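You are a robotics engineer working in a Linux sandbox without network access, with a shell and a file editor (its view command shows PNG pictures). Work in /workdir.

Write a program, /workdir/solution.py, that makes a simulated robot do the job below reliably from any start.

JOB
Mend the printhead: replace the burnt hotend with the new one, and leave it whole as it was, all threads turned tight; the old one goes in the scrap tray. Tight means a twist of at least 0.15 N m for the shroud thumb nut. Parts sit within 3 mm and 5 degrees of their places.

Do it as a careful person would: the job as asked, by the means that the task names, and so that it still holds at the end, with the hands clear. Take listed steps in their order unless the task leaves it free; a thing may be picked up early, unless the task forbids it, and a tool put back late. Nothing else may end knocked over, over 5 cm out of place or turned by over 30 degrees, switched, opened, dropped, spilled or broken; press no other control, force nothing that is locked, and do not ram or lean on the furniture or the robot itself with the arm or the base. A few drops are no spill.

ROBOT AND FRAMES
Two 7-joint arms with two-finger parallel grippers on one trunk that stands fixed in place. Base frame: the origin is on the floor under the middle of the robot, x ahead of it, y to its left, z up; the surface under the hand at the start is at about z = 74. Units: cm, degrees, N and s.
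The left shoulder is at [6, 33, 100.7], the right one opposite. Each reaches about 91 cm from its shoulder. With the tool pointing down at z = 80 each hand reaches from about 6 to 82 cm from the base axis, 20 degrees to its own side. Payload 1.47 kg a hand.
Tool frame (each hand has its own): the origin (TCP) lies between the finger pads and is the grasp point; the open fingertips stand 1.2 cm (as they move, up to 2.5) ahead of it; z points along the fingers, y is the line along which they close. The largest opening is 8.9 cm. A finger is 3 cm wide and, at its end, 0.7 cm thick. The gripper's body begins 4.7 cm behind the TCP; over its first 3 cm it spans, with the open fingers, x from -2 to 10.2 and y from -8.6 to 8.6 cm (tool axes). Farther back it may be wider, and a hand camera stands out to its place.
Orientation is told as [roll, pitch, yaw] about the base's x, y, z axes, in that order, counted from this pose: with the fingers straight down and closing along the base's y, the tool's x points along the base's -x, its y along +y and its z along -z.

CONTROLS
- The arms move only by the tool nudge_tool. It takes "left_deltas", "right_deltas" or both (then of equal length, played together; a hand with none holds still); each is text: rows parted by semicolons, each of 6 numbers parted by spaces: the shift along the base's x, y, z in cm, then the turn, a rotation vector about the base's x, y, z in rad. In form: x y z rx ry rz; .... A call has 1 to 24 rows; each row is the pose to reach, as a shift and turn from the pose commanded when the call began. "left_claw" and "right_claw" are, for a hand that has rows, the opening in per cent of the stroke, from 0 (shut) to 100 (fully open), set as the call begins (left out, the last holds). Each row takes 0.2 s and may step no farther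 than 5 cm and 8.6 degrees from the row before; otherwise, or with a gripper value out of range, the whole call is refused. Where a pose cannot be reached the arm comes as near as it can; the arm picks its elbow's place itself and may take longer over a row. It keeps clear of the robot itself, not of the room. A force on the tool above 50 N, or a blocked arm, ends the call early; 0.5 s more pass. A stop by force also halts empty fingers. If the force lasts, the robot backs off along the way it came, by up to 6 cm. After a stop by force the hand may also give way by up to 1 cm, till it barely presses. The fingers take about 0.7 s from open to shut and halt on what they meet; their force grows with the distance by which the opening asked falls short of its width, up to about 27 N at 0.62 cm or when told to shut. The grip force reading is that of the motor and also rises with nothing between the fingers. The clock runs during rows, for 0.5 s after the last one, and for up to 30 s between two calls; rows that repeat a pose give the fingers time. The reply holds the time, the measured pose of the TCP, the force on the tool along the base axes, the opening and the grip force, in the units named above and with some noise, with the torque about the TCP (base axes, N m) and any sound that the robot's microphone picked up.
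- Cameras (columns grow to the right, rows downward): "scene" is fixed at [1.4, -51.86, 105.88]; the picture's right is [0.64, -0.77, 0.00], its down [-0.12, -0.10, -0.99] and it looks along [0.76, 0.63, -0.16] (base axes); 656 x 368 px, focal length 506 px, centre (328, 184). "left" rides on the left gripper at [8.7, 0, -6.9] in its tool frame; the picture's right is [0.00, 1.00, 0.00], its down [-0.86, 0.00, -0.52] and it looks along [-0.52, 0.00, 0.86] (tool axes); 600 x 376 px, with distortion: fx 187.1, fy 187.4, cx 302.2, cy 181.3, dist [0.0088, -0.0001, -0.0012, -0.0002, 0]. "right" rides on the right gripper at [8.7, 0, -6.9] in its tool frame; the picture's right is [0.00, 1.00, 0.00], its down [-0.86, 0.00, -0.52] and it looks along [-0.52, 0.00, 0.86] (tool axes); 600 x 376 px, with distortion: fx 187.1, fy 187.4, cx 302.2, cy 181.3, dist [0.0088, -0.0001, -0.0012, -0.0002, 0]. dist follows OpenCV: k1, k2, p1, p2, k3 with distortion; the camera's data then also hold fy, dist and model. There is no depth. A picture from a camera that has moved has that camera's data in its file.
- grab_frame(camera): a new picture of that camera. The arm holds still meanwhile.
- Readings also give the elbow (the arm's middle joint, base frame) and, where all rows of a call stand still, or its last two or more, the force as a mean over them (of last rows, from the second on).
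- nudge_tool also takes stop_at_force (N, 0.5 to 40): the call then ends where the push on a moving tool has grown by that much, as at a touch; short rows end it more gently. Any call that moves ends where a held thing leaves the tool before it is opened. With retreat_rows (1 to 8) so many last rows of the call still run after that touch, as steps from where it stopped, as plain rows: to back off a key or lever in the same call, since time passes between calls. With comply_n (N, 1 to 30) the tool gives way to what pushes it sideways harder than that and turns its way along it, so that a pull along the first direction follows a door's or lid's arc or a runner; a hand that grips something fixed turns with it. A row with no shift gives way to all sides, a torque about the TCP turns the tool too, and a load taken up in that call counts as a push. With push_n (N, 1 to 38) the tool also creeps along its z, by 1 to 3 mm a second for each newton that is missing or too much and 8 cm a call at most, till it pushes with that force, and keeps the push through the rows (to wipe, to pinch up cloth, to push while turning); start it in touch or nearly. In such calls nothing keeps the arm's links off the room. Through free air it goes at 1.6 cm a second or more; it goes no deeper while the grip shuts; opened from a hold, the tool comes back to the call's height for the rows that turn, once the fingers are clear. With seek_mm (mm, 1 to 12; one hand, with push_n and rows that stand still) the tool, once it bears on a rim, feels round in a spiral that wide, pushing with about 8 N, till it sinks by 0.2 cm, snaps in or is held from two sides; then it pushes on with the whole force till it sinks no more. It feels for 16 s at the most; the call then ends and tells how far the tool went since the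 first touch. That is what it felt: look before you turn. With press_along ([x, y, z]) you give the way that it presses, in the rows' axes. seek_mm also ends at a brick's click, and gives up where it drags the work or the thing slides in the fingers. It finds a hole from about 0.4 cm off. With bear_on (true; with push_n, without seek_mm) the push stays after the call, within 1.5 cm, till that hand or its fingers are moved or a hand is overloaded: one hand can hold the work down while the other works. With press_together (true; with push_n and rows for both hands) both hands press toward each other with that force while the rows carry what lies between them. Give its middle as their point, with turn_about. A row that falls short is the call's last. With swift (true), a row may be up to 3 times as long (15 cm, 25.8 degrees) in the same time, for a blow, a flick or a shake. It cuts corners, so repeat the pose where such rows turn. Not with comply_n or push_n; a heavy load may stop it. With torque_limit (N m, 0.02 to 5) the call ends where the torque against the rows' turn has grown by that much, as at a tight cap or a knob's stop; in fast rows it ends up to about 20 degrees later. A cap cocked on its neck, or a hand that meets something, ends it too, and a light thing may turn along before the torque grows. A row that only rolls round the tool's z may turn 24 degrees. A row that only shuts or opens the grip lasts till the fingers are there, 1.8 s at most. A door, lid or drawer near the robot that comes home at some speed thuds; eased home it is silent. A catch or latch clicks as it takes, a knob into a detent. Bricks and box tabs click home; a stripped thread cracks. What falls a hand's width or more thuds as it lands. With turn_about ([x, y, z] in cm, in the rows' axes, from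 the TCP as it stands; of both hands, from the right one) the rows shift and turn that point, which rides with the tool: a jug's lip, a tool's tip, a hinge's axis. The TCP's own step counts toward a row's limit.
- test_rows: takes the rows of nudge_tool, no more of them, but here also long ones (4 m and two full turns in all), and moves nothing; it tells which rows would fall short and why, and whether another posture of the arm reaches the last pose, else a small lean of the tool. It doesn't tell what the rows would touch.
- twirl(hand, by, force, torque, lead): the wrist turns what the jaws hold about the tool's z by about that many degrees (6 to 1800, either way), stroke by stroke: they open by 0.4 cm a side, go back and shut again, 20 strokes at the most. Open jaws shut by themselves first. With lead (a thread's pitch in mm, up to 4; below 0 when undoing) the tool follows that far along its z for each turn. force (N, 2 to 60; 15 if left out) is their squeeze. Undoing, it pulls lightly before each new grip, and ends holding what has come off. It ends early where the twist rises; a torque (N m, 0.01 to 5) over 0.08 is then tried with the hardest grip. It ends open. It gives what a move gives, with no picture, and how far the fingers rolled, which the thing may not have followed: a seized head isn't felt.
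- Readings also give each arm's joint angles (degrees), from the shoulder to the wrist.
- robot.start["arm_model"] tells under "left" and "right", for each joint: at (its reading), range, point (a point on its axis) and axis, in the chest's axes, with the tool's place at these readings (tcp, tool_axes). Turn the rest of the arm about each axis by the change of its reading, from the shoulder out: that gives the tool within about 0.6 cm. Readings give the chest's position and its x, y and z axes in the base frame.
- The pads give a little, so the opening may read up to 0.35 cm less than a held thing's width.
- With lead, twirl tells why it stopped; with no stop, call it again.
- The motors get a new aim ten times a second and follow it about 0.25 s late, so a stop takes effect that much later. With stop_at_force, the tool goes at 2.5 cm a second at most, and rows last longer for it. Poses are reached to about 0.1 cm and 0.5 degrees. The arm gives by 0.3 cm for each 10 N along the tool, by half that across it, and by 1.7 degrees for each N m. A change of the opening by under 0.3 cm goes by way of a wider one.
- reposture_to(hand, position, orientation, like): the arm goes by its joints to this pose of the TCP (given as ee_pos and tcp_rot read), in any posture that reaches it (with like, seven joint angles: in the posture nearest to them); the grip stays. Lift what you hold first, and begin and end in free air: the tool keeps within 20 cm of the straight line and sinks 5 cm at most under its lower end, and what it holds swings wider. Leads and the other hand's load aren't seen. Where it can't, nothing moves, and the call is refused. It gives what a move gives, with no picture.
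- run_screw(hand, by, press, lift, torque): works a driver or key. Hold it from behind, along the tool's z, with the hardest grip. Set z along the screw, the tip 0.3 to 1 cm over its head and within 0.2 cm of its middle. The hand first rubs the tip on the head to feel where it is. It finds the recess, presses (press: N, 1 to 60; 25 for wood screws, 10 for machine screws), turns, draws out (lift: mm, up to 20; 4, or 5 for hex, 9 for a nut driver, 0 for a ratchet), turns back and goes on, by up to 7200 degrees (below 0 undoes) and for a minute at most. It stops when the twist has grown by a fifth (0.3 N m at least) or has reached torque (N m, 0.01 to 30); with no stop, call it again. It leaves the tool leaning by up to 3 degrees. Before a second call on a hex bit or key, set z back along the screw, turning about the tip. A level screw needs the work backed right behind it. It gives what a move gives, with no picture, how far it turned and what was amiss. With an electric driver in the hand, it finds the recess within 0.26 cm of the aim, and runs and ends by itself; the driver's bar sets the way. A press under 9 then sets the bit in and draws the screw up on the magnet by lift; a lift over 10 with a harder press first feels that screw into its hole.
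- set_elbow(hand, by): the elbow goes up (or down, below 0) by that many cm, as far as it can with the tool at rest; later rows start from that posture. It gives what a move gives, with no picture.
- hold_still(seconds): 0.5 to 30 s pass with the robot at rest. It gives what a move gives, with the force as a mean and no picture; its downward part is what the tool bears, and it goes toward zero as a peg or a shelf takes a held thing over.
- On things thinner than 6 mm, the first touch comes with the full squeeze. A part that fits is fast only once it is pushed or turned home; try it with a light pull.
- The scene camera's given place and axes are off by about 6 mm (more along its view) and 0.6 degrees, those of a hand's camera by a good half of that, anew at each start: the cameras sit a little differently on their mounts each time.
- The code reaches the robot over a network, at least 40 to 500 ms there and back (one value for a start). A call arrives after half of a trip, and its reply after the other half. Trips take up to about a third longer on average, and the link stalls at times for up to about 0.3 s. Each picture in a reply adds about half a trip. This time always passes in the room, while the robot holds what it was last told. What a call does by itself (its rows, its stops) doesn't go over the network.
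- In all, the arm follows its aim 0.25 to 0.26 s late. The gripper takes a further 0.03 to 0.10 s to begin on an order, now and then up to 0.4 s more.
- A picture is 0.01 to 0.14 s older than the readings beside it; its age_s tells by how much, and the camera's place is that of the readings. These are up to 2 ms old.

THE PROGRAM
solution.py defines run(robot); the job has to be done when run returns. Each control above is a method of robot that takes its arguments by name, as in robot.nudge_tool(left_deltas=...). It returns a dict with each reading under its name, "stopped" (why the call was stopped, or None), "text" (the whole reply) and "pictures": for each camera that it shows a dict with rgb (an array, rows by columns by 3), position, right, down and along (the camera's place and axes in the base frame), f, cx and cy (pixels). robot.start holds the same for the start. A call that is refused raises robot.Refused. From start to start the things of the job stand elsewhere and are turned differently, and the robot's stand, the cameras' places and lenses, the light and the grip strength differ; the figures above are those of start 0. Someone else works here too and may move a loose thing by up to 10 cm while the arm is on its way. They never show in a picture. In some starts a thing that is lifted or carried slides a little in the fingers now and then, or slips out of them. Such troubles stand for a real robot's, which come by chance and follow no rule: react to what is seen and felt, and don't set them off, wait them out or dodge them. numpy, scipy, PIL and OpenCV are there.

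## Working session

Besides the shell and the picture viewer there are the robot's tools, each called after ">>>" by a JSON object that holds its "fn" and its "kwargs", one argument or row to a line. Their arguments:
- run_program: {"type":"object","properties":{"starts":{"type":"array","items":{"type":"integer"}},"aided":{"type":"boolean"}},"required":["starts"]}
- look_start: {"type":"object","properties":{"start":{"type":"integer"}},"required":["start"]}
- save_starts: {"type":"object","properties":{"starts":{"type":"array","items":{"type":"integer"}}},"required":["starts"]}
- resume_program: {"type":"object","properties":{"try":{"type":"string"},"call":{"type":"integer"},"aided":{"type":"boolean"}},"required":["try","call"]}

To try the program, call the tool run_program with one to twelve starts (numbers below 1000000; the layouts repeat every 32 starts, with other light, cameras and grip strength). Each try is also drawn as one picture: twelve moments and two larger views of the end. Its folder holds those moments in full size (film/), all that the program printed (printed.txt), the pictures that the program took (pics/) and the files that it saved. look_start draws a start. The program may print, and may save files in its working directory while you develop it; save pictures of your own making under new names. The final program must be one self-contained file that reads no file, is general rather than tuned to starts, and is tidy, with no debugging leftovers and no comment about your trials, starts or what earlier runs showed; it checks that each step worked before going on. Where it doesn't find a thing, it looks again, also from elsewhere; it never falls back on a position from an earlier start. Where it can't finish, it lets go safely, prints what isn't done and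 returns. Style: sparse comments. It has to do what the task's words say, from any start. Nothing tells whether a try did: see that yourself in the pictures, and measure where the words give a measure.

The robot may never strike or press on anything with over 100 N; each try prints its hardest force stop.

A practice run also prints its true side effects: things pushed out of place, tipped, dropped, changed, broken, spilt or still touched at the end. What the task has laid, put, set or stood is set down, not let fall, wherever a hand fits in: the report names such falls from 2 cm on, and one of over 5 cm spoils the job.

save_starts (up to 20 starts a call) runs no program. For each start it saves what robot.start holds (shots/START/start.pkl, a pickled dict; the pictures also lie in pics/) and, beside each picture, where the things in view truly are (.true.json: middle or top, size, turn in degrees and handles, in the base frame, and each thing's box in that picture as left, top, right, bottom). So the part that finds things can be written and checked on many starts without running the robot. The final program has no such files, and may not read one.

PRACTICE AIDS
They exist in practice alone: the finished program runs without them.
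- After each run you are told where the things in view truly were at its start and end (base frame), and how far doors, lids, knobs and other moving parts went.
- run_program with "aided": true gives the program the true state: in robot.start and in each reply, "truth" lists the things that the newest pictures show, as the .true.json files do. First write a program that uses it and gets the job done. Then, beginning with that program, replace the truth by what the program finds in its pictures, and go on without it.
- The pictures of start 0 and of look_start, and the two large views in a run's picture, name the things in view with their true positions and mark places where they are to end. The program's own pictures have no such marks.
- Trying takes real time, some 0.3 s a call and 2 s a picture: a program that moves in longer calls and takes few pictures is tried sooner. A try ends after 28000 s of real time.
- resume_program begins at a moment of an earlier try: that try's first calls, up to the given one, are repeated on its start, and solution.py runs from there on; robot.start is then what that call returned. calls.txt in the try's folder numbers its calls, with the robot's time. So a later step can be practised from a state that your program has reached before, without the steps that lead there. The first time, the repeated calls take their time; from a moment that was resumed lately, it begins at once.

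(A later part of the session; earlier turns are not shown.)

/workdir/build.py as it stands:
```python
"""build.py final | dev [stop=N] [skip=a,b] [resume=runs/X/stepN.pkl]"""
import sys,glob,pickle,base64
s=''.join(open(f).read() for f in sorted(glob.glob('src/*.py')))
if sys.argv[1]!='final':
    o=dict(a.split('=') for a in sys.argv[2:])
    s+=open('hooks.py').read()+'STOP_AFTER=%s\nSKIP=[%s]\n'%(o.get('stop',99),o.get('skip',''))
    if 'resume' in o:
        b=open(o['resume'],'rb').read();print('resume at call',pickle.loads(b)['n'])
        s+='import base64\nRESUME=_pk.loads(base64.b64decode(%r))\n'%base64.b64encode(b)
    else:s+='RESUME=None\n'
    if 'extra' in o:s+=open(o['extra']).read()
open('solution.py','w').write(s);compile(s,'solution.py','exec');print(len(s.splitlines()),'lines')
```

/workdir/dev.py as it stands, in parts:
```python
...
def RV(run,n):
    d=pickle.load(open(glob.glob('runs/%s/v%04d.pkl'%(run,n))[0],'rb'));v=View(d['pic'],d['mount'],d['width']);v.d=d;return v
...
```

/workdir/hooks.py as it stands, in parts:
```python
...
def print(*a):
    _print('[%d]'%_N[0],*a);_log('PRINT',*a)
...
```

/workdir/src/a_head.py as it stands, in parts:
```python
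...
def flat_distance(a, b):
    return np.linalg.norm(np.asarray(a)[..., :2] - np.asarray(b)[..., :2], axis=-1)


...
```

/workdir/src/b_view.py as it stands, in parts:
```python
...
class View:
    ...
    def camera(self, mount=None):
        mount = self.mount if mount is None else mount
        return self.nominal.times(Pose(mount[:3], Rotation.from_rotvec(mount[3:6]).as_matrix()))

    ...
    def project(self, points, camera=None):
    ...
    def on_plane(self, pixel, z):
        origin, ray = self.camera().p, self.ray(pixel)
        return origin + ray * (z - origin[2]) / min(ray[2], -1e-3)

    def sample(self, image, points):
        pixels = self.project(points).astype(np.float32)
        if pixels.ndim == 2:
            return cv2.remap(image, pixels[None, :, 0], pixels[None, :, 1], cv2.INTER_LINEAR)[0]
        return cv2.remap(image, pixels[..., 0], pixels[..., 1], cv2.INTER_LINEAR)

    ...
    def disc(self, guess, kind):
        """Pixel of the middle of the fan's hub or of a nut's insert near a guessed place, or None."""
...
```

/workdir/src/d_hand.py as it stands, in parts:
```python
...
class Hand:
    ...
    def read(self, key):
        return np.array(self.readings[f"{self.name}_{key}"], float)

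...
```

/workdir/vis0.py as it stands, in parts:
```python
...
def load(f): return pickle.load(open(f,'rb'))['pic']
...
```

```bash
cd /workdir && cat > /tmp/d.py <<'EOF'
from dev import *
for r in sorted(glob.glob('runs/018_*')):
    out=[]
    for f in sorted(glob.glob(r+'/v0*.pkl')):
        n=int(f[-8:-4]);d=pickle.load(open(f,'rb'))
        T=[t for t in d['truth'] or [] if 'centre' in t and ('nut' in t['name'] or 'shroud' in t['name'])]
        if not T or d['tool'][0][2]>93 or n<8: continue
        v=RV(r[5:],n)
        if not np.any(v.mount): continue
        for t in T:
            nut='nut' in t['name']
            if (t.get('tilt') or 0)>5: 
                tag='T%d'%t['tilt']
            else: tag=''
            p=np.r_[t['centre'][:2],t['foot_top_z'][1]-(0 if nut else .06)]
            px=v.project(p)
            if np.linalg.norm(p-v.camera().p)>21 or not (10<px[0]<590 and 10<px[1]<366) or v.sample(v.masks['clear'],p[None])[0]<.9: continue
            q=v.disc(p,'insert' if nut else 'hub')
            out.append('%d%s%s:%s'%(n,'n' if nut else 'h',tag,'NONE' if q is None else '%.2f'%flat_distance(v.on_plane(q,p[2]),p)))
    print(r,' '.join(out))
EOF
python3 /tmp/d.py
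```

```text
runs/018_start1 9h:0.36 9n:0.35 9n:0.38 11h:0.41 11n:0.38 11n:NONE 13h:0.13 13n:0.12 13n:0.11 15h:0.07 15n:0.08 15n:0.09 17h:0.07 17n:0.07 17n:0.10 33h:0.18 33n:0.13 50n:0.08 59h:0.09 59n:0.15 59n:0.08 68h:0.13 68n:0.13 115h:0.08 115n:0.13 115n:0.08 124h:0.10 124n:0.14 124n:0.11 128h:0.09 128n:0.12 132h:0.07 132n:0.13 136h:0.10 136n:0.13 136n:0.08 143h:0.07 143n:0.08 146n:0.11 150n:0.16 154h:0.12 154n:0.15 154n:0.09 163h:0.12 163n:0.11 163n:0.07 166n:0.10 170n:0.06 174h:0.17 174n:0.15 174n:0.12 183h:0.13 183n:0.10
runs/018_start21 9h:0.42 9n:0.44 9n:0.42 11h:0.29 11n:0.28 11n:0.31 13h:0.07 13n:0.08 13n:0.06 15h:0.04 15n:0.04 15n:0.04 17h:0.02 17n:0.04 17n:0.02 35h:0.04 35n:0.02 56h:0.04 56n:0.02 63h:0.17 63n:0.03 63n:0.02 72h:0.11 107n:0.08 112n:0.04 123n:0.11 127n:0.05 131h:0.11 131n:0.02 131n:0.01 138h:0.09 138n:0.03 142h:0.08 146h:0.12 150h:0.11 150n:0.02 154h:0.06 157n:0.03 161n:0.02 165h:0.07 165n:0.03 176h:0.05 176n:0.02 179n:0.06 184n:0.04 190n:0.08 192n:0.09 196n:0.02 202n:0.06 204n:0.07 208n:0.03 214n:0.04 216n:0.14 220n:0.05 226n:0.06 228n:0.05 232n:0.06 236h:0.02 236n:0.12 236n:0.10 242h:0.01 242n:0.03
runs/018_start22 9h:0.23 9n:0.26 9n:0.21 11h:0.37 11n:0.39 11n:0.39 13h:0.07 13n:0.07 13n:0.09 15h:0.07 15n:0.05 15n:0.11 17h:0.05 17n:0.04 17n:0.09 34h:NONE 34n:0.11 59h:0.06 59n:0.04 68h:0.09 68nT180:NONE 103nT180:NONE 111h:0.05 111n:0.03 118h:0.05 118n:0.04 122h:0.10 122nT180:NONE 126h:0.08 126nT180:NONE 130h:0.14 130n:0.02 135h:0.06 138n:0.05 142n:0.07 146h:0.06 146n:0.03 146nT180:NONE 156h:0.09 156n:0.08
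runs/018_start3 9h:NONE 9n:0.57 9n:NONE 11h:0.44 11n:0.46 11n:NONE 13h:0.03 13n:0.03 13n:0.03 15h:0.06 15n:0.08 15n:0.04 17h:0.02 17n:0.01 17n:0.03 36h:0.03 36n:0.02 54h:0.06 54n:0.04 61h:0.20 70h:0.11 70n:0.06 70n:0.07 135h:0.09 135n:0.06 135n:0.05 139h:0.07 139n:0.05 143h:0.18 151h:0.07 151n:0.07 151n:0.06 153h:0.06 153n:0.05 153n:0.07 157h:0.10 157n:0.06 161h:0.09 165h:0.06 168n:0.05 172n:0.03 178n:0.09 180n:0.09 185n:0.10
runs/018_start31 9h:0.14 9n:0.13 9n:0.15 11h:0.16 11n:0.17 11n:0.16 13h:0.07 13n:0.09 13n:0.05 15h:0.01 15n:0.03 15n:0.02 17h:0.02 17n:0.03 17n:0.07 44n:0.06 65h:0.04 65n:0.04 72h:0.07 72n:0.13 72n:0.01 81h:0.01 92n:0.02 99n:0.05
runs/018_start8 9h:0.49 9n:0.48 9n:NONE 11h:0.49 11n:0.51 11n:NONE 13h:0.09 13n:0.11 13n:0.08 15h:0.05 15n:0.07 15n:0.02 17h:0.02 17n:0.03 17n:0.01 33h:0.25 33n:0.13 33n:0.44 51h:0.18 51n:0.01 57h:0.08 57n:0.14 66h:0.04 66n:0.13 66n:0.08 85n:0.16 90n:0.21 103n:NONE 113n:0.17 121n:0.16 125h:0.06 125n:0.14 125n:0.08 130h:0.07 130n:0.11 134h:0.03 134n:0.16 140h:0.01 140n:0.12 143n:0.05 147n:0.11 151h:0.02 151n:0.03 161h:0.00 161n:0.04 164n:0.09 169n:0.05 175n:0.03 177n:0.03 181n:0.06 187n:0.05 189n:0.06 194n:0.01 200n:0.07 202n:0.06 206n:0.05 212n:0.01 214n:0.03 218n:0.02 224n:0.01 226n:0.03 231n:0.02 237n:0.09
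```

```bash
cd /workdir && python3 mock.py 6 17 4 30 31 8 && python3 build.py dev stop=1
```

```text
6 cpu 4 sim 215 fL bL bR nL fL tL tL []
17 cpu 5 sim 219 fL bL bR nL fL tL tL []
4 cpu 4 sim 213 fL bL bR nL fL tL tL []
30 cpu 4 sim 204 fL bL bL(0, 25, 0) nL fL tL tL ['reach']
31 cpu 4 sim 199 fL bL nL(0, 0, -0.9) nL fL tL tL []
8 cpu 4 sim 196 fL bL nL nL fL tL tL []
1399 lines
```

>>> {"fn": "run_program", "kwargs": {
  "starts": [64,66,67,68,69,70,71,73,74,75,86,95],
  "aided": true
}}

```text
start 64: the program ran to its end; ended at 35 s after 20 calls; force stops 0; side effects: none; picture: runs/019_start64/film.png
truly, at the start (base frame, cm): new hotend middle [68.1, 21.1, 75.1], turned 43.0 degrees; fan shroud middle [66.5, 5.5, 79.1], turned -90.0 degrees; shroud thumb nut middle [66.5, 10.3, 80.4], turned -90.0 degrees; shroud thumb nut middle [66.5, 0.7, 80.4], turned -90.0 degrees; burnt hotend middle [66.2, 5.5, 78.0], turned -90.0 degrees; scrap top [75.0, -16.0, 74.4], turned -101.0 degrees
truly, at the end (base frame, cm): new hotend middle [68.1, 21.1, 75.1], turned 43.0 degrees; fan shroud middle [66.5, 5.5, 79.1], turned -90.0 degrees; shroud thumb nut middle [66.5, 10.3, 80.4], turned -90.0 degrees; shroud thumb nut middle [66.5, 0.7, 80.4], turned -90.0 degrees; burnt hotend middle [66.2, 5.5, 78.0], turned -90.0 degrees; scrap top [75.0, -16.0, 74.4], turned -101.0 degrees
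[17] The printhead is mended.

start 66: the program ran to its end; ended at 34 s after 20 calls; force stops 0; side effects: none; picture: runs/019_start66/film.png
truly, at the start (base frame, cm): new hotend middle [58.0, 1.0, 75.1], turned 20.0 degrees; fan shroud middle [66.5, 10.5, 79.1], turned -90.0 degrees; shroud thumb nut middle [66.5, 15.3, 80.4], turned -90.0 degrees; shroud thumb nut middle [66.5, 5.7, 80.4], turned -90.0 degrees; burnt hotend middle [66.2, 10.5, 78.0], turned -90.0 degrees; scrap top [62.5, -15.6, 74.4], turned -106.0 degrees; scrap tray middle [62.5, -15.6, 75.4], turned -106.0 degrees
truly, at the end (base frame, cm): new hotend middle [58.0, 1.0, 75.1], turned 20.0 degrees; fan shroud middle [66.5, 10.5, 79.1], turned -90.0 degrees; shroud thumb nut middle [66.5, 15.3, 80.4], turned -90.0 degrees; shroud thumb nut middle [66.5, 5.7, 80.4], turned -90.0 degrees; burnt hotend middle [66.2, 10.5, 78.0], turned -90.0 degrees; scrap top [62.5, -15.6, 74.4], turned -106.0 degrees; scrap tray middle [62.5, -15.6, 75.4], turned -106.0 degrees
[17] The printhead is mended.

start 67: the program ran to its end; ended at 41 s after 20 calls; force stops 0; side effects: none; picture: runs/019_start67/film.png
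truly, at the start (base frame, cm): new hotend middle [56.2, -9.7, 75.1], turned -150.0 degrees; fan shroud middle [71.5, 15.5, 79.1], turned -90.0 degrees; shroud thumb nut middle [71.5, 20.3, 80.4], turned -90.0 degrees; shroud thumb nut middle [71.5, 10.7, 80.4], turned -90.0 degrees; burnt hotend middle [71.2, 15.5, 78.0], turned -90.0 degrees; scrap top [82.4, -5.9, 74.4], turned -101.0 degrees; stepper driver module middle [49.2, 65.0, 75.9], turned -90.0 degrees; stepper driver module middle [53.4, 65.0, 75.9], turned 90.0 degrees
truly, at the end (base frame, cm): new hotend middle [56.2, -9.7, 75.1], turned -150.0 degrees; fan shroud middle [71.5, 15.5, 79.1], turned -90.0 degrees; shroud thumb nut middle [71.5, 20.3, 80.4], turned -90.0 degrees; shroud thumb nut middle [71.5, 10.7, 80.4], turned -90.0 degrees; burnt hotend middle [71.2, 15.5, 78.0], turned -90.0 degrees; scrap top [82.4, -5.9, 74.4], turned -101.0 degrees
[17] The printhead is mended.

start 68: the program ran to its end; ended at 34 s after 20 calls; force stops 0; side effects: none; picture: runs/019_start68/film.png
truly, at the start (base frame, cm): new hotend middle [57.9, -6.4, 75.1], turned 38.0 degrees; fan shroud middle [71.5, 15.5, 79.1], turned -90.0 degrees; shroud thumb nut middle [71.5, 20.3, 80.4], turned -90.0 degrees; shroud thumb nut middle [71.5, 10.7, 80.4], turned -90.0 degrees; burnt hotend middle [71.2, 15.5, 78.0], turned -90.0 degrees; scrap top [73.2, -10.2, 74.4], turned -78.0 degrees
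truly, at the end (base frame, cm): new hotend middle [57.9, -6.4, 75.1], turned 38.0 degrees; fan shroud middle [71.5, 15.5, 79.1], turned -90.0 degrees; shroud thumb nut middle [71.5, 20.3, 80.4], turned -90.0 degrees; shroud thumb nut middle [71.5, 10.7, 80.4], turned -90.0 degrees; burnt hotend middle [71.2, 15.5, 78.0], turned -90.0 degrees; scrap top [73.2, -10.2, 74.4], turned -78.0 degrees
[17] The printhead is mended.

start 69: the program ran to its end; ended at 36 s after 20 calls; force stops 0; side effects: none; picture: runs/019_start69/film.png
truly, at the start (base frame, cm): new hotend middle [59.5, -8.5, 75.1], turned 30.0 degrees; fan shroud middle [71.5, 15.5, 79.1], turned -90.0 degrees; shroud thumb nut middle [71.5, 20.3, 80.4], turned -90.0 degrees; shroud thumb nut middle [71.5, 10.7, 80.4], turned -90.0 degrees; burnt hotend middle [71.2, 15.5, 78.0], turned -90.0 degrees; scrap top [71.1, -1.8, 74.4], turned 107.0 degrees
truly, at the end (base frame, cm): new hotend middle [59.5, -8.5, 75.1], turned 30.0 degrees; fan shroud middle [71.5, 15.5, 79.1], turned -90.0 degrees; shroud thumb nut middle [71.5, 20.3, 80.4], turned -90.0 degrees; shroud thumb nut middle [71.5, 10.7, 80.4], turned -90.0 degrees; burnt hotend middle [71.2, 15.5, 78.0], turned -90.0 degrees; scrap top [71.1, -1.8, 74.4], turned 107.0 degrees; stepper driver module middle [49.2, 65.0, 75.9], turned -90.0 degrees
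[17] The printhead is mended.

start 70: the program ran to its end; ended at 40 s after 20 calls; force stops 0; side effects: none; picture: runs/019_start70/film.png
truly, at the start (base frame, cm): new hotend middle [56.5, -19.3, 75.1], turned 137.0 degrees; fan shroud middle [66.5, 0.5, 79.1], turned -90.0 degrees; shroud thumb nut middle [66.5, 5.3, 80.4], turned -90.0 degrees; shroud thumb nut middle [66.5, -4.3, 80.4], turned -90.0 degrees; burnt hotend middle [66.2, 0.5, 78.0], turned -90.0 degrees; scrap top [75.2, -23.7, 74.4], turned -111.0 degrees; stepper driver module middle [44.2, 50.0, 75.9], turned -90.0 degrees; stepper driver module middle [48.4, 50.0, 75.9], turned 90.0 degrees; flat fuse middle [52.6, 50.0, 75.7], turned -90.0 degrees; leaflet middle [84.7, 9.4, 87.3], turned -87.0 degrees
truly, at the end (base frame, cm): new hotend middle [56.5, -19.3, 75.1], turned 137.0 degrees; fan shroud middle [66.5, 0.5, 79.1], turned -90.0 degrees; shroud thumb nut middle [66.5, 5.3, 80.4], turned -90.0 degrees; shroud thumb nut middle [66.5, -4.3, 80.4], turned -90.0 degrees; burnt hotend middle [66.2, 0.5, 78.0], turned -90.0 degrees
[17] The printhead is mended.

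start 71: the program ran to its end; ended at 35 s after 20 calls; force stops 0; side effects: none; picture: runs/019_start71/film.png
truly, at the start (base frame, cm): new hotend middle [61.9, -16.8, 75.1], turned -42.0 degrees; fan shroud middle [66.5, 10.5, 79.1], turned -90.0 degrees; shroud thumb nut middle [66.5, 15.3, 80.4], turned -90.0 degrees; shroud thumb nut middle [66.5, 5.7, 80.4], turned -90.0 degrees; burnt hotend middle [66.2, 10.5, 78.0], turned -90.0 degrees; scrap top [79.2, -12.8, 74.4], turned -107.0 degrees
truly, at the end (base frame, cm): new hotend middle [61.9, -16.8, 75.1], turned -42.0 degrees; fan shroud middle [66.5, 10.5, 79.1], turned -90.0 degrees; shroud thumb nut middle [66.5, 15.3, 80.4], turned -90.0 degrees; shroud thumb nut middle [66.5, 5.7, 80.4], turned -90.0 degrees; burnt hotend middle [66.2, 10.5, 78.0], turned -90.0 degrees; scrap top [79.2, -12.8, 74.4], turned -107.0 degrees; stepper driver module middle [44.2, 60.0, 75.9], turned -90.0 degrees; stepper driver module middle [48.4, 60.0, 75.9], turned 90.0 degrees; bed relay middle [52.6, 64.5, 76.0], turned -90.0 degrees
[17] The printhead is mended.

start 73: the program ran to its end; ended at 37 s after 20 calls; force stops 0; side effects: none; picture: runs/019_start73/film.png
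truly, at the start (base frame, cm): new hotend middle [60.5, -6.0, 75.1], turned 22.0 degrees; fan shroud middle [66.5, 5.5, 79.1], turned -90.0 degrees; shroud thumb nut middle [66.5, 10.3, 80.4], turned -90.0 degrees; shroud thumb nut middle [66.5, 0.7, 80.4], turned -90.0 degrees; burnt hotend middle [66.2, 5.5, 78.0], turned -90.0 degrees; scrap top [60.9, -23.3, 74.4], turned -28.0 degrees; scrap tray middle [60.9, -23.3, 75.4], turned -28.0 degrees
truly, at the end (base frame, cm): new hotend middle [60.5, -6.0, 75.1], turned 22.0 degrees; fan shroud middle [66.5, 5.5, 79.1], turned -90.0 degrees; shroud thumb nut middle [66.5, 10.3, 80.4], turned -90.0 degrees; shroud thumb nut middle [66.5, 0.7, 80.4], turned -90.0 degrees; burnt hotend middle [66.2, 5.5, 78.0], turned -90.0 degrees; scrap top [60.9, -23.3, 74.4], turned -28.0 degrees; scrap tray middle [60.9, -23.3, 75.4], turned -28.0 degrees
[17] The printhead is mended.

start 74: the program ran to its end; ended at 42 s after 22 calls; force stops 0; side effects: none; picture: runs/019_start74/film.png
truly, at the start (base frame, cm): new hotend middle [70.7, 34.6, 75.1], turned 62.0 degrees; fan shroud middle [71.5, 20.5, 79.1], turned -90.0 degrees; shroud thumb nut middle [71.5, 25.3, 80.4], turned -90.0 degrees; shroud thumb nut middle [71.5, 15.7, 80.4], turned -90.0 degrees; burnt hotend middle [71.2, 20.5, 78.0], turned -90.0 degrees; scrap top [67.3, -0.9, 74.4], turned -43.0 degrees; scrap tray middle [67.3, -0.9, 75.4], turned -43.0 degrees; stepper driver module middle [49.2, 70.0, 75.9], turned -90.0 degrees; stepper driver module middle [53.4, 70.0, 75.9], turned 90.0 degrees
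truly, at the end (base frame, cm): new hotend middle [70.7, 34.6, 75.1], turned 62.0 degrees; fan shroud middle [71.5, 20.5, 79.1], turned -90.0 degrees; shroud thumb nut middle [71.5, 25.3, 80.4], turned -90.0 degrees; shroud thumb nut middle [71.5, 15.7, 80.4], turned -90.0 degrees; burnt hotend middle [71.2, 20.5, 78.0], turned -90.0 degrees; scrap top [67.3, -0.9, 74.4], turned -43.0 degrees
[19] The printhead is mended.

start 75: the program ran to its end; ended at 37 s after 20 calls; force stops 0; side effects: none; picture: runs/019_start75/film.png
truly, at the start (base frame, cm): new hotend middle [61.5, -15.3, 75.1], turned 1.0 degrees; fan shroud middle [66.5, 10.5, 79.1], turned -90.0 degrees; shroud thumb nut middle [66.5, 15.3, 80.4], turned -90.0 degrees; shroud thumb nut middle [66.5, 5.7, 80.4], turned -90.0 degrees; burnt hotend middle [66.2, 10.5, 78.0], turned -90.0 degrees; scrap top [79.9, -9.8, 74.4], turned -120.0 degrees
truly, at the end (base frame, cm): new hotend middle [61.5, -15.3, 75.1], turned 1.0 degrees; fan shroud middle [66.5, 10.5, 79.1], turned -90.0 degrees; shroud thumb nut middle [66.5, 15.3, 80.4], turned -90.0 degrees; shroud thumb nut middle [66.5, 5.7, 80.4], turned -90.0 degrees; burnt hotend middle [66.2, 10.5, 78.0], turned -90.0 degrees; scrap top [79.9, -9.8, 74.4], turned -120.0 degrees
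[17] The printhead is mended.

start 86: the program ran to its end; ended at 38 s after 20 calls; force stops 0; side effects: none; picture: runs/019_start86/film.png
truly, at the start (base frame, cm): new hotend middle [62.5, -5.3, 75.1], turned -98.0 degrees; fan shroud middle [66.5, 10.5, 79.1], turned -90.0 degrees; shroud thumb nut middle [66.5, 15.3, 80.4], turned -90.0 degrees; shroud thumb nut middle [66.5, 5.7, 80.4], turned -90.0 degrees; burnt hotend middle [66.2, 10.5, 78.0], turned -90.0 degrees; scrap top [84.1, -8.4, 74.4], turned -88.0 degrees
truly, at the end (base frame, cm): new hotend middle [62.5, -5.3, 75.1], turned -98.0 degrees; fan shroud middle [66.5, 10.5, 79.1], turned -90.0 degrees; shroud thumb nut middle [66.5, 15.3, 80.4], turned -90.0 degrees; shroud thumb nut middle [66.5, 5.7, 80.4], turned -90.0 degrees; burnt hotend middle [66.2, 10.5, 78.0], turned -90.0 degrees; scrap top [84.1, -8.4, 74.4], turned -88.0 degrees; stepper driver module middle [44.2, 60.0, 75.9], turned -90.0 degrees; stepper driver module middle [48.4, 60.0, 75.9], turned 90.0 degrees; flat fuse middle [52.6, 60.0, 75.7], turned -90.0 degrees; stepper driver module middle [48.4, 64.5, 75.9], turned -90.0 degrees; bed relay middle [52.6, 64.5, 76.0], turned -90.0 degrees
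[17] The printhead is mended.

start 95: the program ran to its end; ended at 37 s after 20 calls; force stops 0; side effects: none; picture: runs/019_start95/film.png
truly, at the start (base frame, cm): new hotend middle [74.7, 5.3, 75.1], turned 146.0 degrees; fan shroud middle [66.5, 5.5, 79.1], turned -90.0 degrees; shroud thumb nut middle [66.5, 10.3, 80.4], turned -90.0 degrees; shroud thumb nut middle [66.5, 0.7, 80.4], turned -90.0 degrees; burnt hotend middle [66.2, 5.5, 78.0], turned -90.0 degrees; scrap top [57.5, -17.2, 74.4], turned -76.0 degrees; scrap tray middle [57.5, -17.2, 75.4], turned -76.0 degrees
truly, at the end (base frame, cm): new hotend middle [74.7, 5.3, 75.1], turned 146.0 degrees; fan shroud middle [66.5, 5.5, 79.1], turned -90.0 degrees; shroud thumb nut middle [66.5, 10.3, 80.4], turned -90.0 degrees; shroud thumb nut middle [66.5, 0.7, 80.4], turned -90.0 degrees; burnt hotend middle [66.2, 5.5, 78.0], turned -90.0 degrees; scrap top [57.5, -17.2, 74.4], turned -76.0 degrees; scrap tray middle [57.5, -17.2, 75.4], turned -76.0 degrees; stepper driver module middle [48.4, 55.0, 75.9], turned 90.0 degrees; flat fuse middle [52.6, 55.0, 75.7], turned -90.0 degrees; terminal plug middle [56.8, 59.5, 75.8], turned -90.0 degrees
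[17] The printhead is mended.
```

```bash
cd /workdir; cat > sv.py <<'EOF'
from dev import *
import ast,re
for r in sorted(glob.glob(sys.argv[1])):
    L=open(r+'/log.txt').read()
    T={}
    for f in sorted(glob.glob(r+'/v*.pkl')):
        for t in pickle.load(open(f,'rb'))['truth'] or []: T.setdefault(t['name'],t)
    print(r[5:],'looks',L.count(' look '),'real',re.findall(r'END real (\d+)',L))
    print('    ',[l.strip()[:200] for l in L.splitlines() if '== survey' in l or '== calib' in l or 'Trying' in l])
    print('     truth',[(k[:7],T[k]['centre'][:2],T[k]['yaw']) for k in ('fan shroud','leaflet','scrap tray','new hotend') if k in T])
EOF
python3 sv.py 'runs/019_*'
```

```text
019_start64 looks 8 real ['46']
     ["== calibrate cpu 1.4 ('[66.48, 5.56, 74.0] y-0.3 t[0.0, 0.0]', [0.114, 0.102, 0.736, 0.001, 0.009, -0.001])", "== survey cpu 3.1 ('[78.94, 14.56, 74.0] y-1.0 t[0.0, 0.0]', np.float64(42.0040746404308), ['[74.87, -17.12, 75.4] y79.0 t[0.0, 0.0]', '[68.06, 21.62, 75.1] y132.3 t[0.0, 0.0]'])"]
     truth [('fan shr', [66.5, 5.5], -90.0), ('leaflet', [88.4, 14.6], -91.0), ('scrap t', [75.0, -16.0], -101.0), ('new hot', [68.1, 21.1], 43.0)]
019_start66 looks 8 real ['47']
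     ["== calibrate cpu 1.3 ('[66.46, 10.57, 74.0] y-0.0 t[0.0, 0.0]', [0.119, 0.493, -0.028, -0.003, -0.001, 0.002])", "== survey cpu 2.9 ('[75.91, 18.81, 74.0] y1.0 t[0.0, 0.0]', np.float64(42.50748896929645), ['[62.56, -15.57, 75.4] y73.3 t[0.0, 0.0]', '[57.33, 1.35, 75.1] y110.7 t[0.0, 0.0]'])"]
     truth [('fan shr', [66.5, 10.5], -90.0), ('leaflet', [85.5, 18.8], -89.0), ('scrap t', [62.5, -15.6], -106.0), ('new hot', [58.0, 1.0], 20.0)]
019_start67 looks 8 real ['51']
     ["== calibrate cpu 1.3 ('[71.53, 15.54, 74.0] y-0.5 t[0.0, 0.0]', [-0.126, 0.218, -0.212, 0.003, 0.004, 0.005])", "== survey cpu 3.1 ('[82.71, 28.29, 74.0] y-3.0 t[0.0, 0.0]', np.float64(42.556894330803864), ['[82.47, -5.92, 75.4] y78.5 t[0.0, 0.0]', '[56.16, -9.67, 75.1] y-60.3 t[0.0, 0.0]'])"]
     truth [('fan shr', [71.5, 15.5], -90.0), ('leaflet', [91.8, 27.9], -92.0), ('scrap t', [82.4, -5.9], -101.0), ('new hot', [56.2, -9.7], -150.0)]
019_start68 looks 8 real ['45']
     ["== calibrate cpu 1.3 ('[71.45, 15.52, 74.0] y-0.2 t[0.0, 0.0]', [0.037, 0.063, 0.22, 0.001, -0.0, 0.002])", "== survey cpu 3.1 ('[84.68, 17.52, 74.0] y-1.0 t[0.0, 0.0]', np.float64(42.011055603005715), ['[73.38, -10.45, 75.4] y102.6 t[0.0, 0.0]', '[57.56, -6.22, 75.1] y127.8 t[0.0, 0.0]'])"]
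     truth [('fan shr', [71.5, 15.5], -90.0), ('leaflet', [93.9, 17.3], -91.0), ('scrap t', [73.2, -10.2], -78.0), ('new hot', [57.9, -6.4], 38.0)]
019_start69 looks 8 real ['46']
     ["== calibrate cpu 1.3 ('[71.56, 15.45, 74.0] y0.4 t[0.0, 0.0]', [0.4, -0.034, -0.036, -0.003, 0.005, -0.001])", "== survey cpu 2.8 ('[82.97, 32.2, 74.0] y1.0 t[0.0, 0.0]', np.float64(42.495849207147394), ['[71.57, -2.47, 75.4] y107.5 t[0.0, 0.0]', '[59.67, -8.95, 75.1] y120.2 t[0.0, 0.0]'])"]
     truth [('fan shr', [71.5, 15.5], -90.0), ('leaflet', [92.2, 31.4], -89.0), ('scrap t', [71.1, -1.8], 107.0), ('new hot', [59.5, -8.5], 30.0)]
019_start70 looks 8 real ['49']
     ["== calibrate cpu 1.3 ('[66.47, 0.57, 74.0] y0.4 t[0.0, 0.0]', [-0.24, -0.263, 0.186, -0.003, 0.006, 0.003])", "== survey cpu 3.1 ('[75.65, 8.81, 74.0] y3.0 t[0.0, 0.0]', np.float64(42.577828713301045), ['[75.5, -24.03, 75.4] y69.7 t[0.0, 0.0]', '[56.6, -19.82, 75.1] y-134.1 t[0.0, 0.0]'])"]
     truth [('fan shr', [66.5, 0.5], -90.0), ('leaflet', [84.7, 9.4], -87.0), ('scrap t', [75.2, -23.7], -111.0), ('new hot', [56.5, -19.3], 137.0)]
019_start71 looks 8 real ['45']
     ["== calibrate cpu 1.3 ('[66.53, 10.55, 74.0] y0.2 t[0.0, 0.0]', [-0.218, -0.251, 0.099, -0.001, 0.001, -0.003])", "== survey cpu 3.1 ('[74.47, 26.04, 74.0] y4.0 t[0.0, 0.0]', np.float64(42.106959532145), ['[79.75, -12.68, 75.4] y73.5 t[0.0, 0.0]', '[62.31, -16.38, 75.1] y51.3 t[0.0, 0.0]'])"]
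     truth [('fan shr', [66.5, 10.5], -90.0), ('leaflet', [83.6, 26.1], -86.0), ('scrap t', [79.2, -12.8], -107.0), ('new hot', [61.9, -16.8], -42.0)]
019_start73 looks 8 real ['47']
     ["== calibrate cpu 1.3 ('[66.54, 5.53, 74.0] y-0.2 t[0.0, 0.0]', [0.229, -0.058, 0.241, 0.002, 0.002, -0.006])", "== survey cpu 3.3 ('[74.39, 13.77, 74.0] y4.0 t[0.0, 0.0]', np.float64(42.64759544152139), ['[60.67, -23.29, 75.4] y-28.4 t[0.0, 0.0]', '[60.24, -6.06, 75.1] y112.4 t[0.0, 0.0]'])"]
     truth [('fan shr', [66.5, 5.5], -90.0), ('leaflet', [83.4, 14.8], -85.0), ('scrap t', [60.9, -23.3], -28.0), ('new hot', [60.5, -6.0], 22.0)]
019_start74 looks 8 real ['52']
     ["== calibrate cpu 1.4 ('[71.5, 20.51, 74.0] y-0.2 t[0.0, 0.0]', [0.092, -0.034, 0.212, -0.002, 0.006, 0.002])", "== survey cpu 3.2 ('[84.7, 28.76, 74.0] y0.0 t[0.0, 0.0]', np.float64(42.5), ['[67.34, -1.49, 75.4] y136.6 t[0.0, 0.0]', '[70.49, 34.5, 75.1] y155.7 t[0.0, 0.0]'])"]
     truth [('fan shr', [71.5, 20.5], -90.0), ('leaflet', [93.9, 28.5], -90.0), ('scrap t', [67.3, -0.9], -43.0), ('new hot', [70.7, 34.6], 62.0)]
019_start75 looks 8 real ['47']
     ["== calibrate cpu 1.3 ('[66.45, 10.54, 74.0] y0.1 t[0.0, 0.0]', [-0.041, 0.115, 0.154, -0.011, -0.003, -0.002])", "== survey cpu 2.8 ('[76.64, 24.23, 74.0] y8.0 t[0.0, 0.0]', np.float64(42.92143152727713), ['[79.14, -9.44, 75.4] y59.7 t[0.0, 0.0]', '[60.94, -14.54, 75.1] y92.6 t[0.0, 0.0]'])"]
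     truth [('fan shr', [66.5, 10.5], -90.0), ('leaflet', [85.8, 25.3], -82.0), ('scrap t', [79.9, -9.8], -120.0), ('new hot', [61.5, -15.3], 1.0)]
019_start86 looks 8 real ['53']
     ["== calibrate cpu 1.3 ('[66.45, 10.58, 74.0] y-0.2 t[0.0, 0.0]', [-0.027, -0.192, 1.611, 0.004, 0.002, 0.002])", "== survey cpu 3.9 ('[72.89, 26.06, 74.0] y4.0 t[0.0, 0.0]', np.float64(42.10695953214499), ['[84.06, -8.85, 75.4] y91.5 t[0.0, 0.0]', '[62.54, -6.33, 75.1] y-5.9 t[0.0, 0.0]'])"]
     truth [('fan shr', [66.5, 10.5], -90.0), ('leaflet', [82.2, 26.1], -85.0), ('scrap t', [84.1, -8.4], -88.0), ('new hot', [62.5, -5.3], -98.0)]
019_start95 looks 8 real ['49']
     ["== calibrate cpu 1.3 ('[66.5, 5.48, 74.0] y0.3 t[0.0, 0.0]', [-0.323, 0.116, 0.035, -0.005, -0.002, -0.003])", "== survey cpu 2.5 ('[80.3, 14.23, 74.0] y0.0 t[0.0, 0.0]', np.float64(42.5), ['[57.41, -16.84, 75.4] y103.8 t[0.0, 0.0]', None])"]
     truth [('fan shr', [66.5, 5.5], -90.0), ('leaflet', [89.4, 14.3], -91.0), ('scrap t', [57.5, -17.2], -76.0), ('new hot', [74.7, 5.3], 146.0)]
```

```bash
cd /workdir && ls runs/019_start64/ | tr '\n' ' '; python3 build.py dev stop=1
```

```text
calls.txt film film.png log.txt pics printed.txt solution.py step1.pkl truth.pkl v0003.pkl v0004.pkl v0007.pkl v0009.pkl v0011.pkl v0013.pkl v0015.pkl v0017.pkl 1399 lines
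```

>>> {"fn": "run_program", "kwargs": {
  "starts": [65,72,76,77,78,79,80,81,82,83,84,85],
  "aided": true
}}

```text
start 65: the program ran to its end; ended at 34 s after 20 calls; force stops 0; side effects: none; picture: runs/020_start65/film.png
truly, at the start (base frame, cm): new hotend middle [60.5, -6.7, 75.1], turned 175.0 degrees; fan shroud middle [66.5, 10.5, 79.1], turned -90.0 degrees; shroud thumb nut middle [66.5, 15.3, 80.4], turned -90.0 degrees; shroud thumb nut middle [66.5, 5.7, 80.4], turned -90.0 degrees; burnt hotend middle [66.2, 10.5, 78.0], turned -90.0 degrees; scrap top [76.6, -12.4, 74.4], turned -91.0 degrees
truly, at the end (base frame, cm): new hotend middle [60.5, -6.7, 75.1], turned 175.0 degrees; fan shroud middle [66.5, 10.5, 79.1], turned -90.0 degrees; shroud thumb nut middle [66.5, 15.3, 80.4], turned -90.0 degrees; shroud thumb nut middle [66.5, 5.7, 80.4], turned -90.0 degrees; burnt hotend middle [66.2, 10.5, 78.0], turned -90.0 degrees; scrap top [76.6, -12.4, 74.4], turned -91.0 degrees
[17] The printhead is mended.

start 72: the program ran to its end; ended at 35 s after 20 calls; force stops 0; side effects: none; picture: runs/020_start72/film.png
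truly, at the start (base frame, cm): new hotend middle [70.5, 6.6, 75.2], turned -169.0 degrees; fan shroud middle [66.5, 15.5, 79.1], turned -90.0 degrees; shroud thumb nut middle [66.5, 20.3, 80.4], turned -90.0 degrees; shroud thumb nut middle [66.5, 10.7, 80.4], turned -90.0 degrees; burnt hotend middle [66.2, 15.5, 78.0], turned -90.0 degrees; scrap top [65.5, -5.5, 74.4], turned -88.0 degrees
truly, at the end (base frame, cm): new hotend middle [70.5, 6.6, 75.2], turned -169.0 degrees; fan shroud middle [66.5, 15.5, 79.1], turned -90.0 degrees; shroud thumb nut middle [66.5, 20.3, 80.4], turned -90.0 degrees; shroud thumb nut middle [66.5, 10.7, 80.4], turned -90.0 degrees; burnt hotend middle [66.2, 15.5, 78.0], turned -90.0 degrees; scrap top [65.5, -5.5, 74.4], turned -88.0 degrees; stepper driver module middle [44.2, 65.0, 75.9], turned -90.0 degrees; stepper driver module middle [48.4, 65.0, 75.9], turned 90.0 degrees
[17] The printhead is mended.

start 76: the program ran to its end; ended at 39 s after 20 calls; force stops 0; side effects: none; picture: runs/020_start76/film.png
truly, at the start (base frame, cm): new hotend middle [61.0, 24.5, 75.1], turned -146.0 degrees; fan shroud middle [66.5, 10.5, 79.1], turned -90.0 degrees; shroud thumb nut middle [66.5, 15.3, 80.4], turned -90.0 degrees; shroud thumb nut middle [66.5, 5.7, 80.4], turned -90.0 degrees; burnt hotend middle [66.2, 10.5, 78.0], turned -90.0 degrees; scrap top [61.5, -8.1, 74.4], turned 170.0 degrees; scrap tray middle [61.5, -8.1, 75.4], turned 170.0 degrees; stepper driver module middle [48.4, 60.0, 75.9], turned 90.0 degrees; stepper driver module middle [44.2, 60.0, 75.9], turned -90.0 degrees; flat fuse middle [52.6, 60.0, 75.7], turned -90.0 degrees; stepper driver module middle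 [44.2, 64.5, 75.9], turned 90.0 degrees; stepper driver module middle [48.4, 64.5, 75.9], turned -90.0 degrees; bed relay middle [52.6, 64.5, 76.0], turned -90.0 degrees; terminal plug middle [56.8, 64.5, 75.8], turned -90.0 degrees
truly, at the end (base frame, cm): new hotend middle [61.0, 24.5, 75.1], turned -146.0 degrees; fan shroud middle [66.5, 10.5, 79.1], turned -90.0 degrees; shroud thumb nut middle [66.5, 15.3, 80.4], turned -90.0 degrees; shroud thumb nut middle [66.5, 5.7, 80.4], turned -90.0 degrees; burnt hotend middle [66.2, 10.5, 78.0], turned -90.0 degrees; scrap top [61.5, -8.1, 74.4], turned 170.0 degrees; scrap tray middle [61.5, -8.1, 75.4], turned 170.0 degrees; bed relay middle [52.6, 64.5, 76.0], turned -90.0 degrees
[17] The printhead is mended.

start 77: the program ran to its end; ended at 39 s after 20 calls; force stops 0; side effects: none; picture: runs/020_start77/film.png
truly, at the start (base frame, cm): new hotend middle [60.4, -8.1, 75.1], turned 0.0 degrees; fan shroud middle [66.5, 5.5, 79.1], turned -90.0 degrees; shroud thumb nut middle [66.5, 10.3, 80.4], turned -90.0 degrees; shroud thumb nut middle [66.5, 0.7, 80.4], turned -90.0 degrees; burnt hotend middle [66.2, 5.5, 78.0], turned -90.0 degrees; scrap top [72.7, -17.5, 74.4], turned -95.0 degrees; scrap tray middle [72.7, -17.5, 75.4], turned -95.0 degrees
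truly, at the end (base frame, cm): new hotend middle [60.4, -8.1, 75.1], turned 0.0 degrees; fan shroud middle [66.5, 5.5, 79.1], turned -90.0 degrees; shroud thumb nut middle [66.5, 10.3, 80.4], turned -90.0 degrees; shroud thumb nut middle [66.5, 0.7, 80.4], turned -90.0 degrees; burnt hotend middle [66.2, 5.5, 78.0], turned -90.0 degrees; scrap top [72.7, -17.5, 74.4], turned -95.0 degrees
[17] The printhead is mended.

start 78: the program ran to its end; ended at 40 s after 20 calls; force stops 0; side effects: none; picture: runs/020_start78/film.png
truly, at the start (base frame, cm): new hotend middle [63.8, 24.8, 75.1], turned -160.0 degrees; fan shroud middle [66.5, 10.5, 79.1], turned -90.0 degrees; shroud thumb nut middle [66.5, 15.3, 80.4], turned -90.0 degrees; shroud thumb nut middle [66.5, 5.7, 80.4], turned -90.0 degrees; burnt hotend middle [66.2, 10.5, 78.0], turned -90.0 degrees; scrap top [65.6, -16.7, 74.4], turned -158.0 degrees; scrap tray middle [65.6, -16.7, 75.4], turned -158.0 degrees
truly, at the end (base frame, cm): new hotend middle [63.8, 24.8, 75.1], turned -160.0 degrees; fan shroud middle [66.5, 10.5, 79.1], turned -90.0 degrees; shroud thumb nut middle [66.5, 15.3, 80.4], turned -90.0 degrees; shroud thumb nut middle [66.5, 5.7, 80.4], turned -90.0 degrees; burnt hotend middle [66.2, 10.5, 78.0], turned -90.0 degrees; scrap top [65.6, -16.7, 74.4], turned -158.0 degrees; stepper driver module middle [44.2, 60.0, 75.9], turned -90.0 degrees; stepper driver module middle [48.4, 60.0, 75.9], turned 90.0 degrees; scrap tray middle [65.6, -16.7, 75.4], turned -158.0 degrees; stepper driver module middle [44.2, 64.5, 75.9], turned 90.0 degrees; stepper driver module middle [48.4, 64.5, 75.9], turned -90.0 degrees; bed relay middle [52.6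, 64.5, 76.0], turned -90.0 degrees
[17] The printhead is mended.

start 79: the program ran to its end; ended at 35 s after 20 calls; force stops 0; side effects: none; picture: runs/020_start79/film.png
truly, at the start (base frame, cm): new hotend middle [52.8, -1.4, 75.1], turned 108.0 degrees; fan shroud middle [66.5, 5.5, 79.1], turned -90.0 degrees; shroud thumb nut middle [66.5, 10.3, 80.4], turned -90.0 degrees; shroud thumb nut middle [66.5, 0.7, 80.4], turned -90.0 degrees; burnt hotend middle [66.2, 5.5, 78.0], turned -90.0 degrees; scrap top [64.4, -13.8, 74.4], turned -81.0 degrees
truly, at the end (base frame, cm): new hotend middle [52.8, -1.4, 75.1], turned 108.0 degrees; fan shroud middle [66.5, 5.5, 79.1], turned -90.0 degrees; shroud thumb nut middle [66.5, 10.3, 80.4], turned -90.0 degrees; shroud thumb nut middle [66.5, 0.7, 80.4], turned -90.0 degrees; burnt hotend middle [66.2, 5.5, 78.0], turned -90.0 degrees; scrap top [64.4, -13.8, 74.4], turned -81.0 degrees; stepper driver module middle [44.2, 55.0, 75.9], turned -90.0 degrees; stepper driver module middle [48.4, 55.0, 75.9], turned 90.0 degrees; stepper driver module middle [44.2, 59.5, 75.9], turned 90.0 degrees; stepper driver module middle [48.4, 59.5, 75.9], turned -90.0 degrees; scrap tray middle [64.4, -13.8, 75.4], turned -81.0 degrees; bed relay middle [52.6, 59.5, 76.0], turned -90.0 degrees; stepper driver module middle [44.2, 64.0, 75.9], turned -90.0 degrees; terminal plug middle [56.8, 59.5, 75.8], turned -90.0 degrees; terminal plug middle [52.6, 64.0, 75.8], turned -90.0 degrees
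[17] The printhead is mended.

start 80: the program ran to its end; ended at 37 s after 20 calls; force stops 0; side effects: none; picture: runs/020_start80/film.png
truly, at the start (base frame, cm): new hotend middle [57.4, 27.3, 75.1], turned -114.0 degrees; fan shroud middle [66.5, 15.5, 79.1], turned -90.0 degrees; shroud thumb nut middle [66.5, 20.3, 80.4], turned -90.0 degrees; shroud thumb nut middle [66.5, 10.7, 80.4], turned -90.0 degrees; burnt hotend middle [66.2, 15.5, 78.0], turned -90.0 degrees; scrap top [57.6, -7.9, 74.4], turned 114.0 degrees; scrap tray middle [57.6, -7.9, 75.4], turned 114.0 degrees
truly, at the end (base frame, cm): new hotend middle [57.4, 27.3, 75.1], turned -114.0 degrees; fan shroud middle [66.5, 15.5, 79.1], turned -90.0 degrees; shroud thumb nut middle [66.5, 20.3, 80.4], turned -90.0 degrees; shroud thumb nut middle [66.5, 10.7, 80.4], turned -90.0 degrees; burnt hotend middle [66.2, 15.5, 78.0], turned -90.0 degrees; scrap top [57.6, -7.9, 74.4], turned 114.0 degrees; scrap tray middle [57.6, -7.9, 75.4], turned 114.0 degrees
[17] The printhead is mended.

start 81: the program ran to its end; ended at 41 s after 20 calls; force stops 0; side effects: none; picture: runs/020_start81/film.png
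truly, at the start (base frame, cm): new hotend middle [57.0, -3.5, 75.1], turned 41.0 degrees; fan shroud middle [66.5, 0.5, 79.1], turned -90.0 degrees; shroud thumb nut middle [66.5, 5.3, 80.4], turned -90.0 degrees; shroud thumb nut middle [66.5, -4.3, 80.4], turned -90.0 degrees; burnt hotend middle [66.2, 0.5, 78.0], turned -90.0 degrees; scrap top [62.1, -18.3, 74.4], turned -40.0 degrees; scrap tray middle [62.1, -18.3, 75.4], turned -40.0 degrees
truly, at the end (base frame, cm): new hotend middle [57.0, -3.5, 75.1], turned 41.0 degrees; fan shroud middle [66.5, 0.5, 79.1], turned -90.0 degrees; shroud thumb nut middle [66.5, 5.3, 80.4], turned -90.0 degrees; shroud thumb nut middle [66.5, -4.3, 80.4], turned -90.0 degrees; burnt hotend middle [66.2, 0.5, 78.0], turned -90.0 degrees; scrap top [62.1, -18.3, 74.4], turned -40.0 degrees; scrap tray middle [62.1, -18.3, 75.4], turned -40.0 degrees
[17] The printhead is mended.

start 82: the program ran to its end; ended at 36 s after 20 calls; force stops 0; side effects: none; picture: runs/020_start82/film.png
truly, at the start (base frame, cm): new hotend middle [58.6, -18.0, 75.1], turned -102.0 degrees; fan shroud middle [66.5, 0.5, 79.1], turned -90.0 degrees; shroud thumb nut middle [66.5, 5.3, 80.4], turned -90.0 degrees; shroud thumb nut middle [66.5, -4.3, 80.4], turned -90.0 degrees; burnt hotend middle [66.2, 0.5, 78.0], turned -90.0 degrees; scrap top [71.0, -18.9, 74.4], turned -88.0 degrees
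truly, at the end (base frame, cm): new hotend middle [58.6, -18.0, 75.1], turned -102.0 degrees; fan shroud middle [66.5, 0.5, 79.1], turned -90.0 degrees; shroud thumb nut middle [66.5, 5.3, 80.4], turned -90.0 degrees; shroud thumb nut middle [66.5, -4.3, 80.4], turned -90.0 degrees; burnt hotend middle [66.2, 0.5, 78.0], turned -90.0 degrees; scrap top [71.0, -18.9, 74.4], turned -88.0 degrees; stepper driver module middle [44.2, 50.0, 75.9], turned -90.0 degrees; stepper driver module middle [48.4, 50.0, 75.9], turned 90.0 degrees; stepper driver module middle [44.2, 54.5, 75.9], turned 90.0 degrees; stepper driver module middle [48.4, 54.5, 75.9], turned -90.0 degrees; bed relay middle [52.6, 54.5, 76.0], turned -90.0 degrees; stepper driver module middle [44.2, 59.0, 75.9], turned -90.0 degrees; terminal plug middle [52.6, 59.0, 75.8], turned -90.0 degrees; scrap tray middle [71.0, -18.9, 75.4], turned -88.0 degrees
[17] The printhead is mended.

start 83: the program ran to its end; ended at 38 s after 20 calls; force stops 0; side effects: none; picture: runs/020_start83/film.png
truly, at the start (base frame, cm): new hotend middle [52.0, 9.5, 75.1], turned 144.0 degrees; fan shroud middle [66.5, 10.5, 79.1], turned -90.0 degrees; shroud thumb nut middle [66.5, 15.3, 80.4], turned -90.0 degrees; shroud thumb nut middle [66.5, 5.7, 80.4], turned -90.0 degrees; burnt hotend middle [66.2, 10.5, 78.0], turned -90.0 degrees; scrap top [61.9, -14.5, 74.4], turned -69.0 degrees; stepper driver module middle [48.4, 60.0, 75.9], turned 90.0 degrees; stepper driver module middle [44.2, 60.0, 75.9], turned -90.0 degrees; flat fuse middle [52.6, 60.0, 75.7], turned -90.0 degrees; scrap tray middle [61.9, -14.5, 75.4], turned -69.0 degrees; stepper driver module middle [44.2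, 64.5, 75.9], turned 90.0 degrees; stepper driver module middle [48.4, 64.5, 75.9], turned -90.0 degrees; bed relay middle [52.6, 64.5, 76.0], turned -90.0 degrees; terminal plug middle [56.8, 64.5, 75.8], turned -90.0 degrees
truly, at the end (base frame, cm): new hotend middle [52.0, 9.5, 75.1], turned 144.0 degrees; fan shroud middle [66.5, 10.5, 79.1], turned -90.0 degrees; shroud thumb nut middle [66.5, 15.3, 80.4], turned -90.0 degrees; shroud thumb nut middle [66.5, 5.7, 80.4], turned -90.0 degrees; burnt hotend middle [66.2, 10.5, 78.0], turned -90.0 degrees; scrap top [61.9, -14.5, 74.4], turned -69.0 degrees; stepper driver module middle [44.2, 60.0, 75.9], turned -90.0 degrees; scrap tray middle [61.9, -14.5, 75.4], turned -69.0 degrees; stepper driver module middle [48.4, 60.0, 75.9], turned 90.0 degrees; stepper driver module middle [48.4, 64.5, 75.9], turned -90.0 degrees
[17] The printhead is mended.

start 84: the program ran to its end; ended at 37 s after 20 calls; force stops 0; side effects: none; picture: runs/020_start84/film.png
truly, at the start (base frame, cm): new hotend middle [60.0, 26.9, 75.1], turned -157.0 degrees; fan shroud middle [71.5, 20.5, 79.1], turned -90.0 degrees; shroud thumb nut middle [71.5, 25.3, 80.4], turned -90.0 degrees; shroud thumb nut middle [71.5, 15.7, 80.4], turned -90.0 degrees; burnt hotend middle [71.2, 20.5, 78.0], turned -90.0 degrees; scrap top [64.8, 1.3, 74.4], turned -59.0 degrees; scrap tray middle [64.8, 1.3, 75.4], turned -59.0 degrees
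truly, at the end (base frame, cm): new hotend middle [60.0, 26.9, 75.1], turned -157.0 degrees; fan shroud middle [71.5, 20.5, 79.1], turned -90.0 degrees; shroud thumb nut middle [71.5, 25.3, 80.4], turned -90.0 degrees; shroud thumb nut middle [71.5, 15.7, 80.4], turned -90.0 degrees; burnt hotend middle [71.2, 20.5, 78.0], turned -90.0 degrees; scrap top [64.8, 1.3, 74.4], turned -59.0 degrees
[17] The printhead is mended.

start 85: the program ran to its end; ended at 39 s after 20 calls; force stops 0; side effects: none; picture: runs/020_start85/film.png
truly, at the start (base frame, cm): new hotend middle [70.3, 0.5, 75.2], turned 19.0 degrees; fan shroud middle [66.5, 10.5, 79.1], turned -90.0 degrees; shroud thumb nut middle [66.5, 15.3, 80.4], turned -90.0 degrees; shroud thumb nut middle [66.5, 5.7, 80.4], turned -90.0 degrees; burnt hotend middle [66.2, 10.5, 78.0], turned -90.0 degrees; scrap top [75.4, -13.9, 74.4], turned -115.0 degrees; leaflet middle [85.4, 25.8, 87.3], turned -89.0 degrees; stepper driver module middle [48.4, 60.0, 75.9], turned 90.0 degrees; stepper driver module middle [44.2, 60.0, 75.9], turned -90.0 degrees; flat fuse middle [52.6, 60.0, 75.7], turned -90.0 degrees
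truly, at the end (base frame, cm): new hotend middle [70.3, 0.5, 75.2], turned 19.0 degrees; fan shroud middle [66.5, 10.5, 79.1], turned -90.0 degrees; shroud thumb nut middle [66.5, 15.3, 80.4], turned -90.0 degrees; shroud thumb nut middle [66.5, 5.7, 80.4], turned -90.0 degrees; burnt hotend middle [66.2, 10.5, 78.0], turned -90.0 degrees; scrap top [75.4, -13.9, 74.4], turned -115.0 degrees; stepper driver module middle [44.2, 60.0, 75.9], turned -90.0 degrees; stepper driver module middle [48.4, 60.0, 75.9], turned 90.0 degrees; stepper driver module middle [44.2, 64.5, 75.9], turned 90.0 degrees; stepper driver module middle [48.4, 64.5, 75.9], turned -90.0 degrees
[17] The printhead is mended.
```

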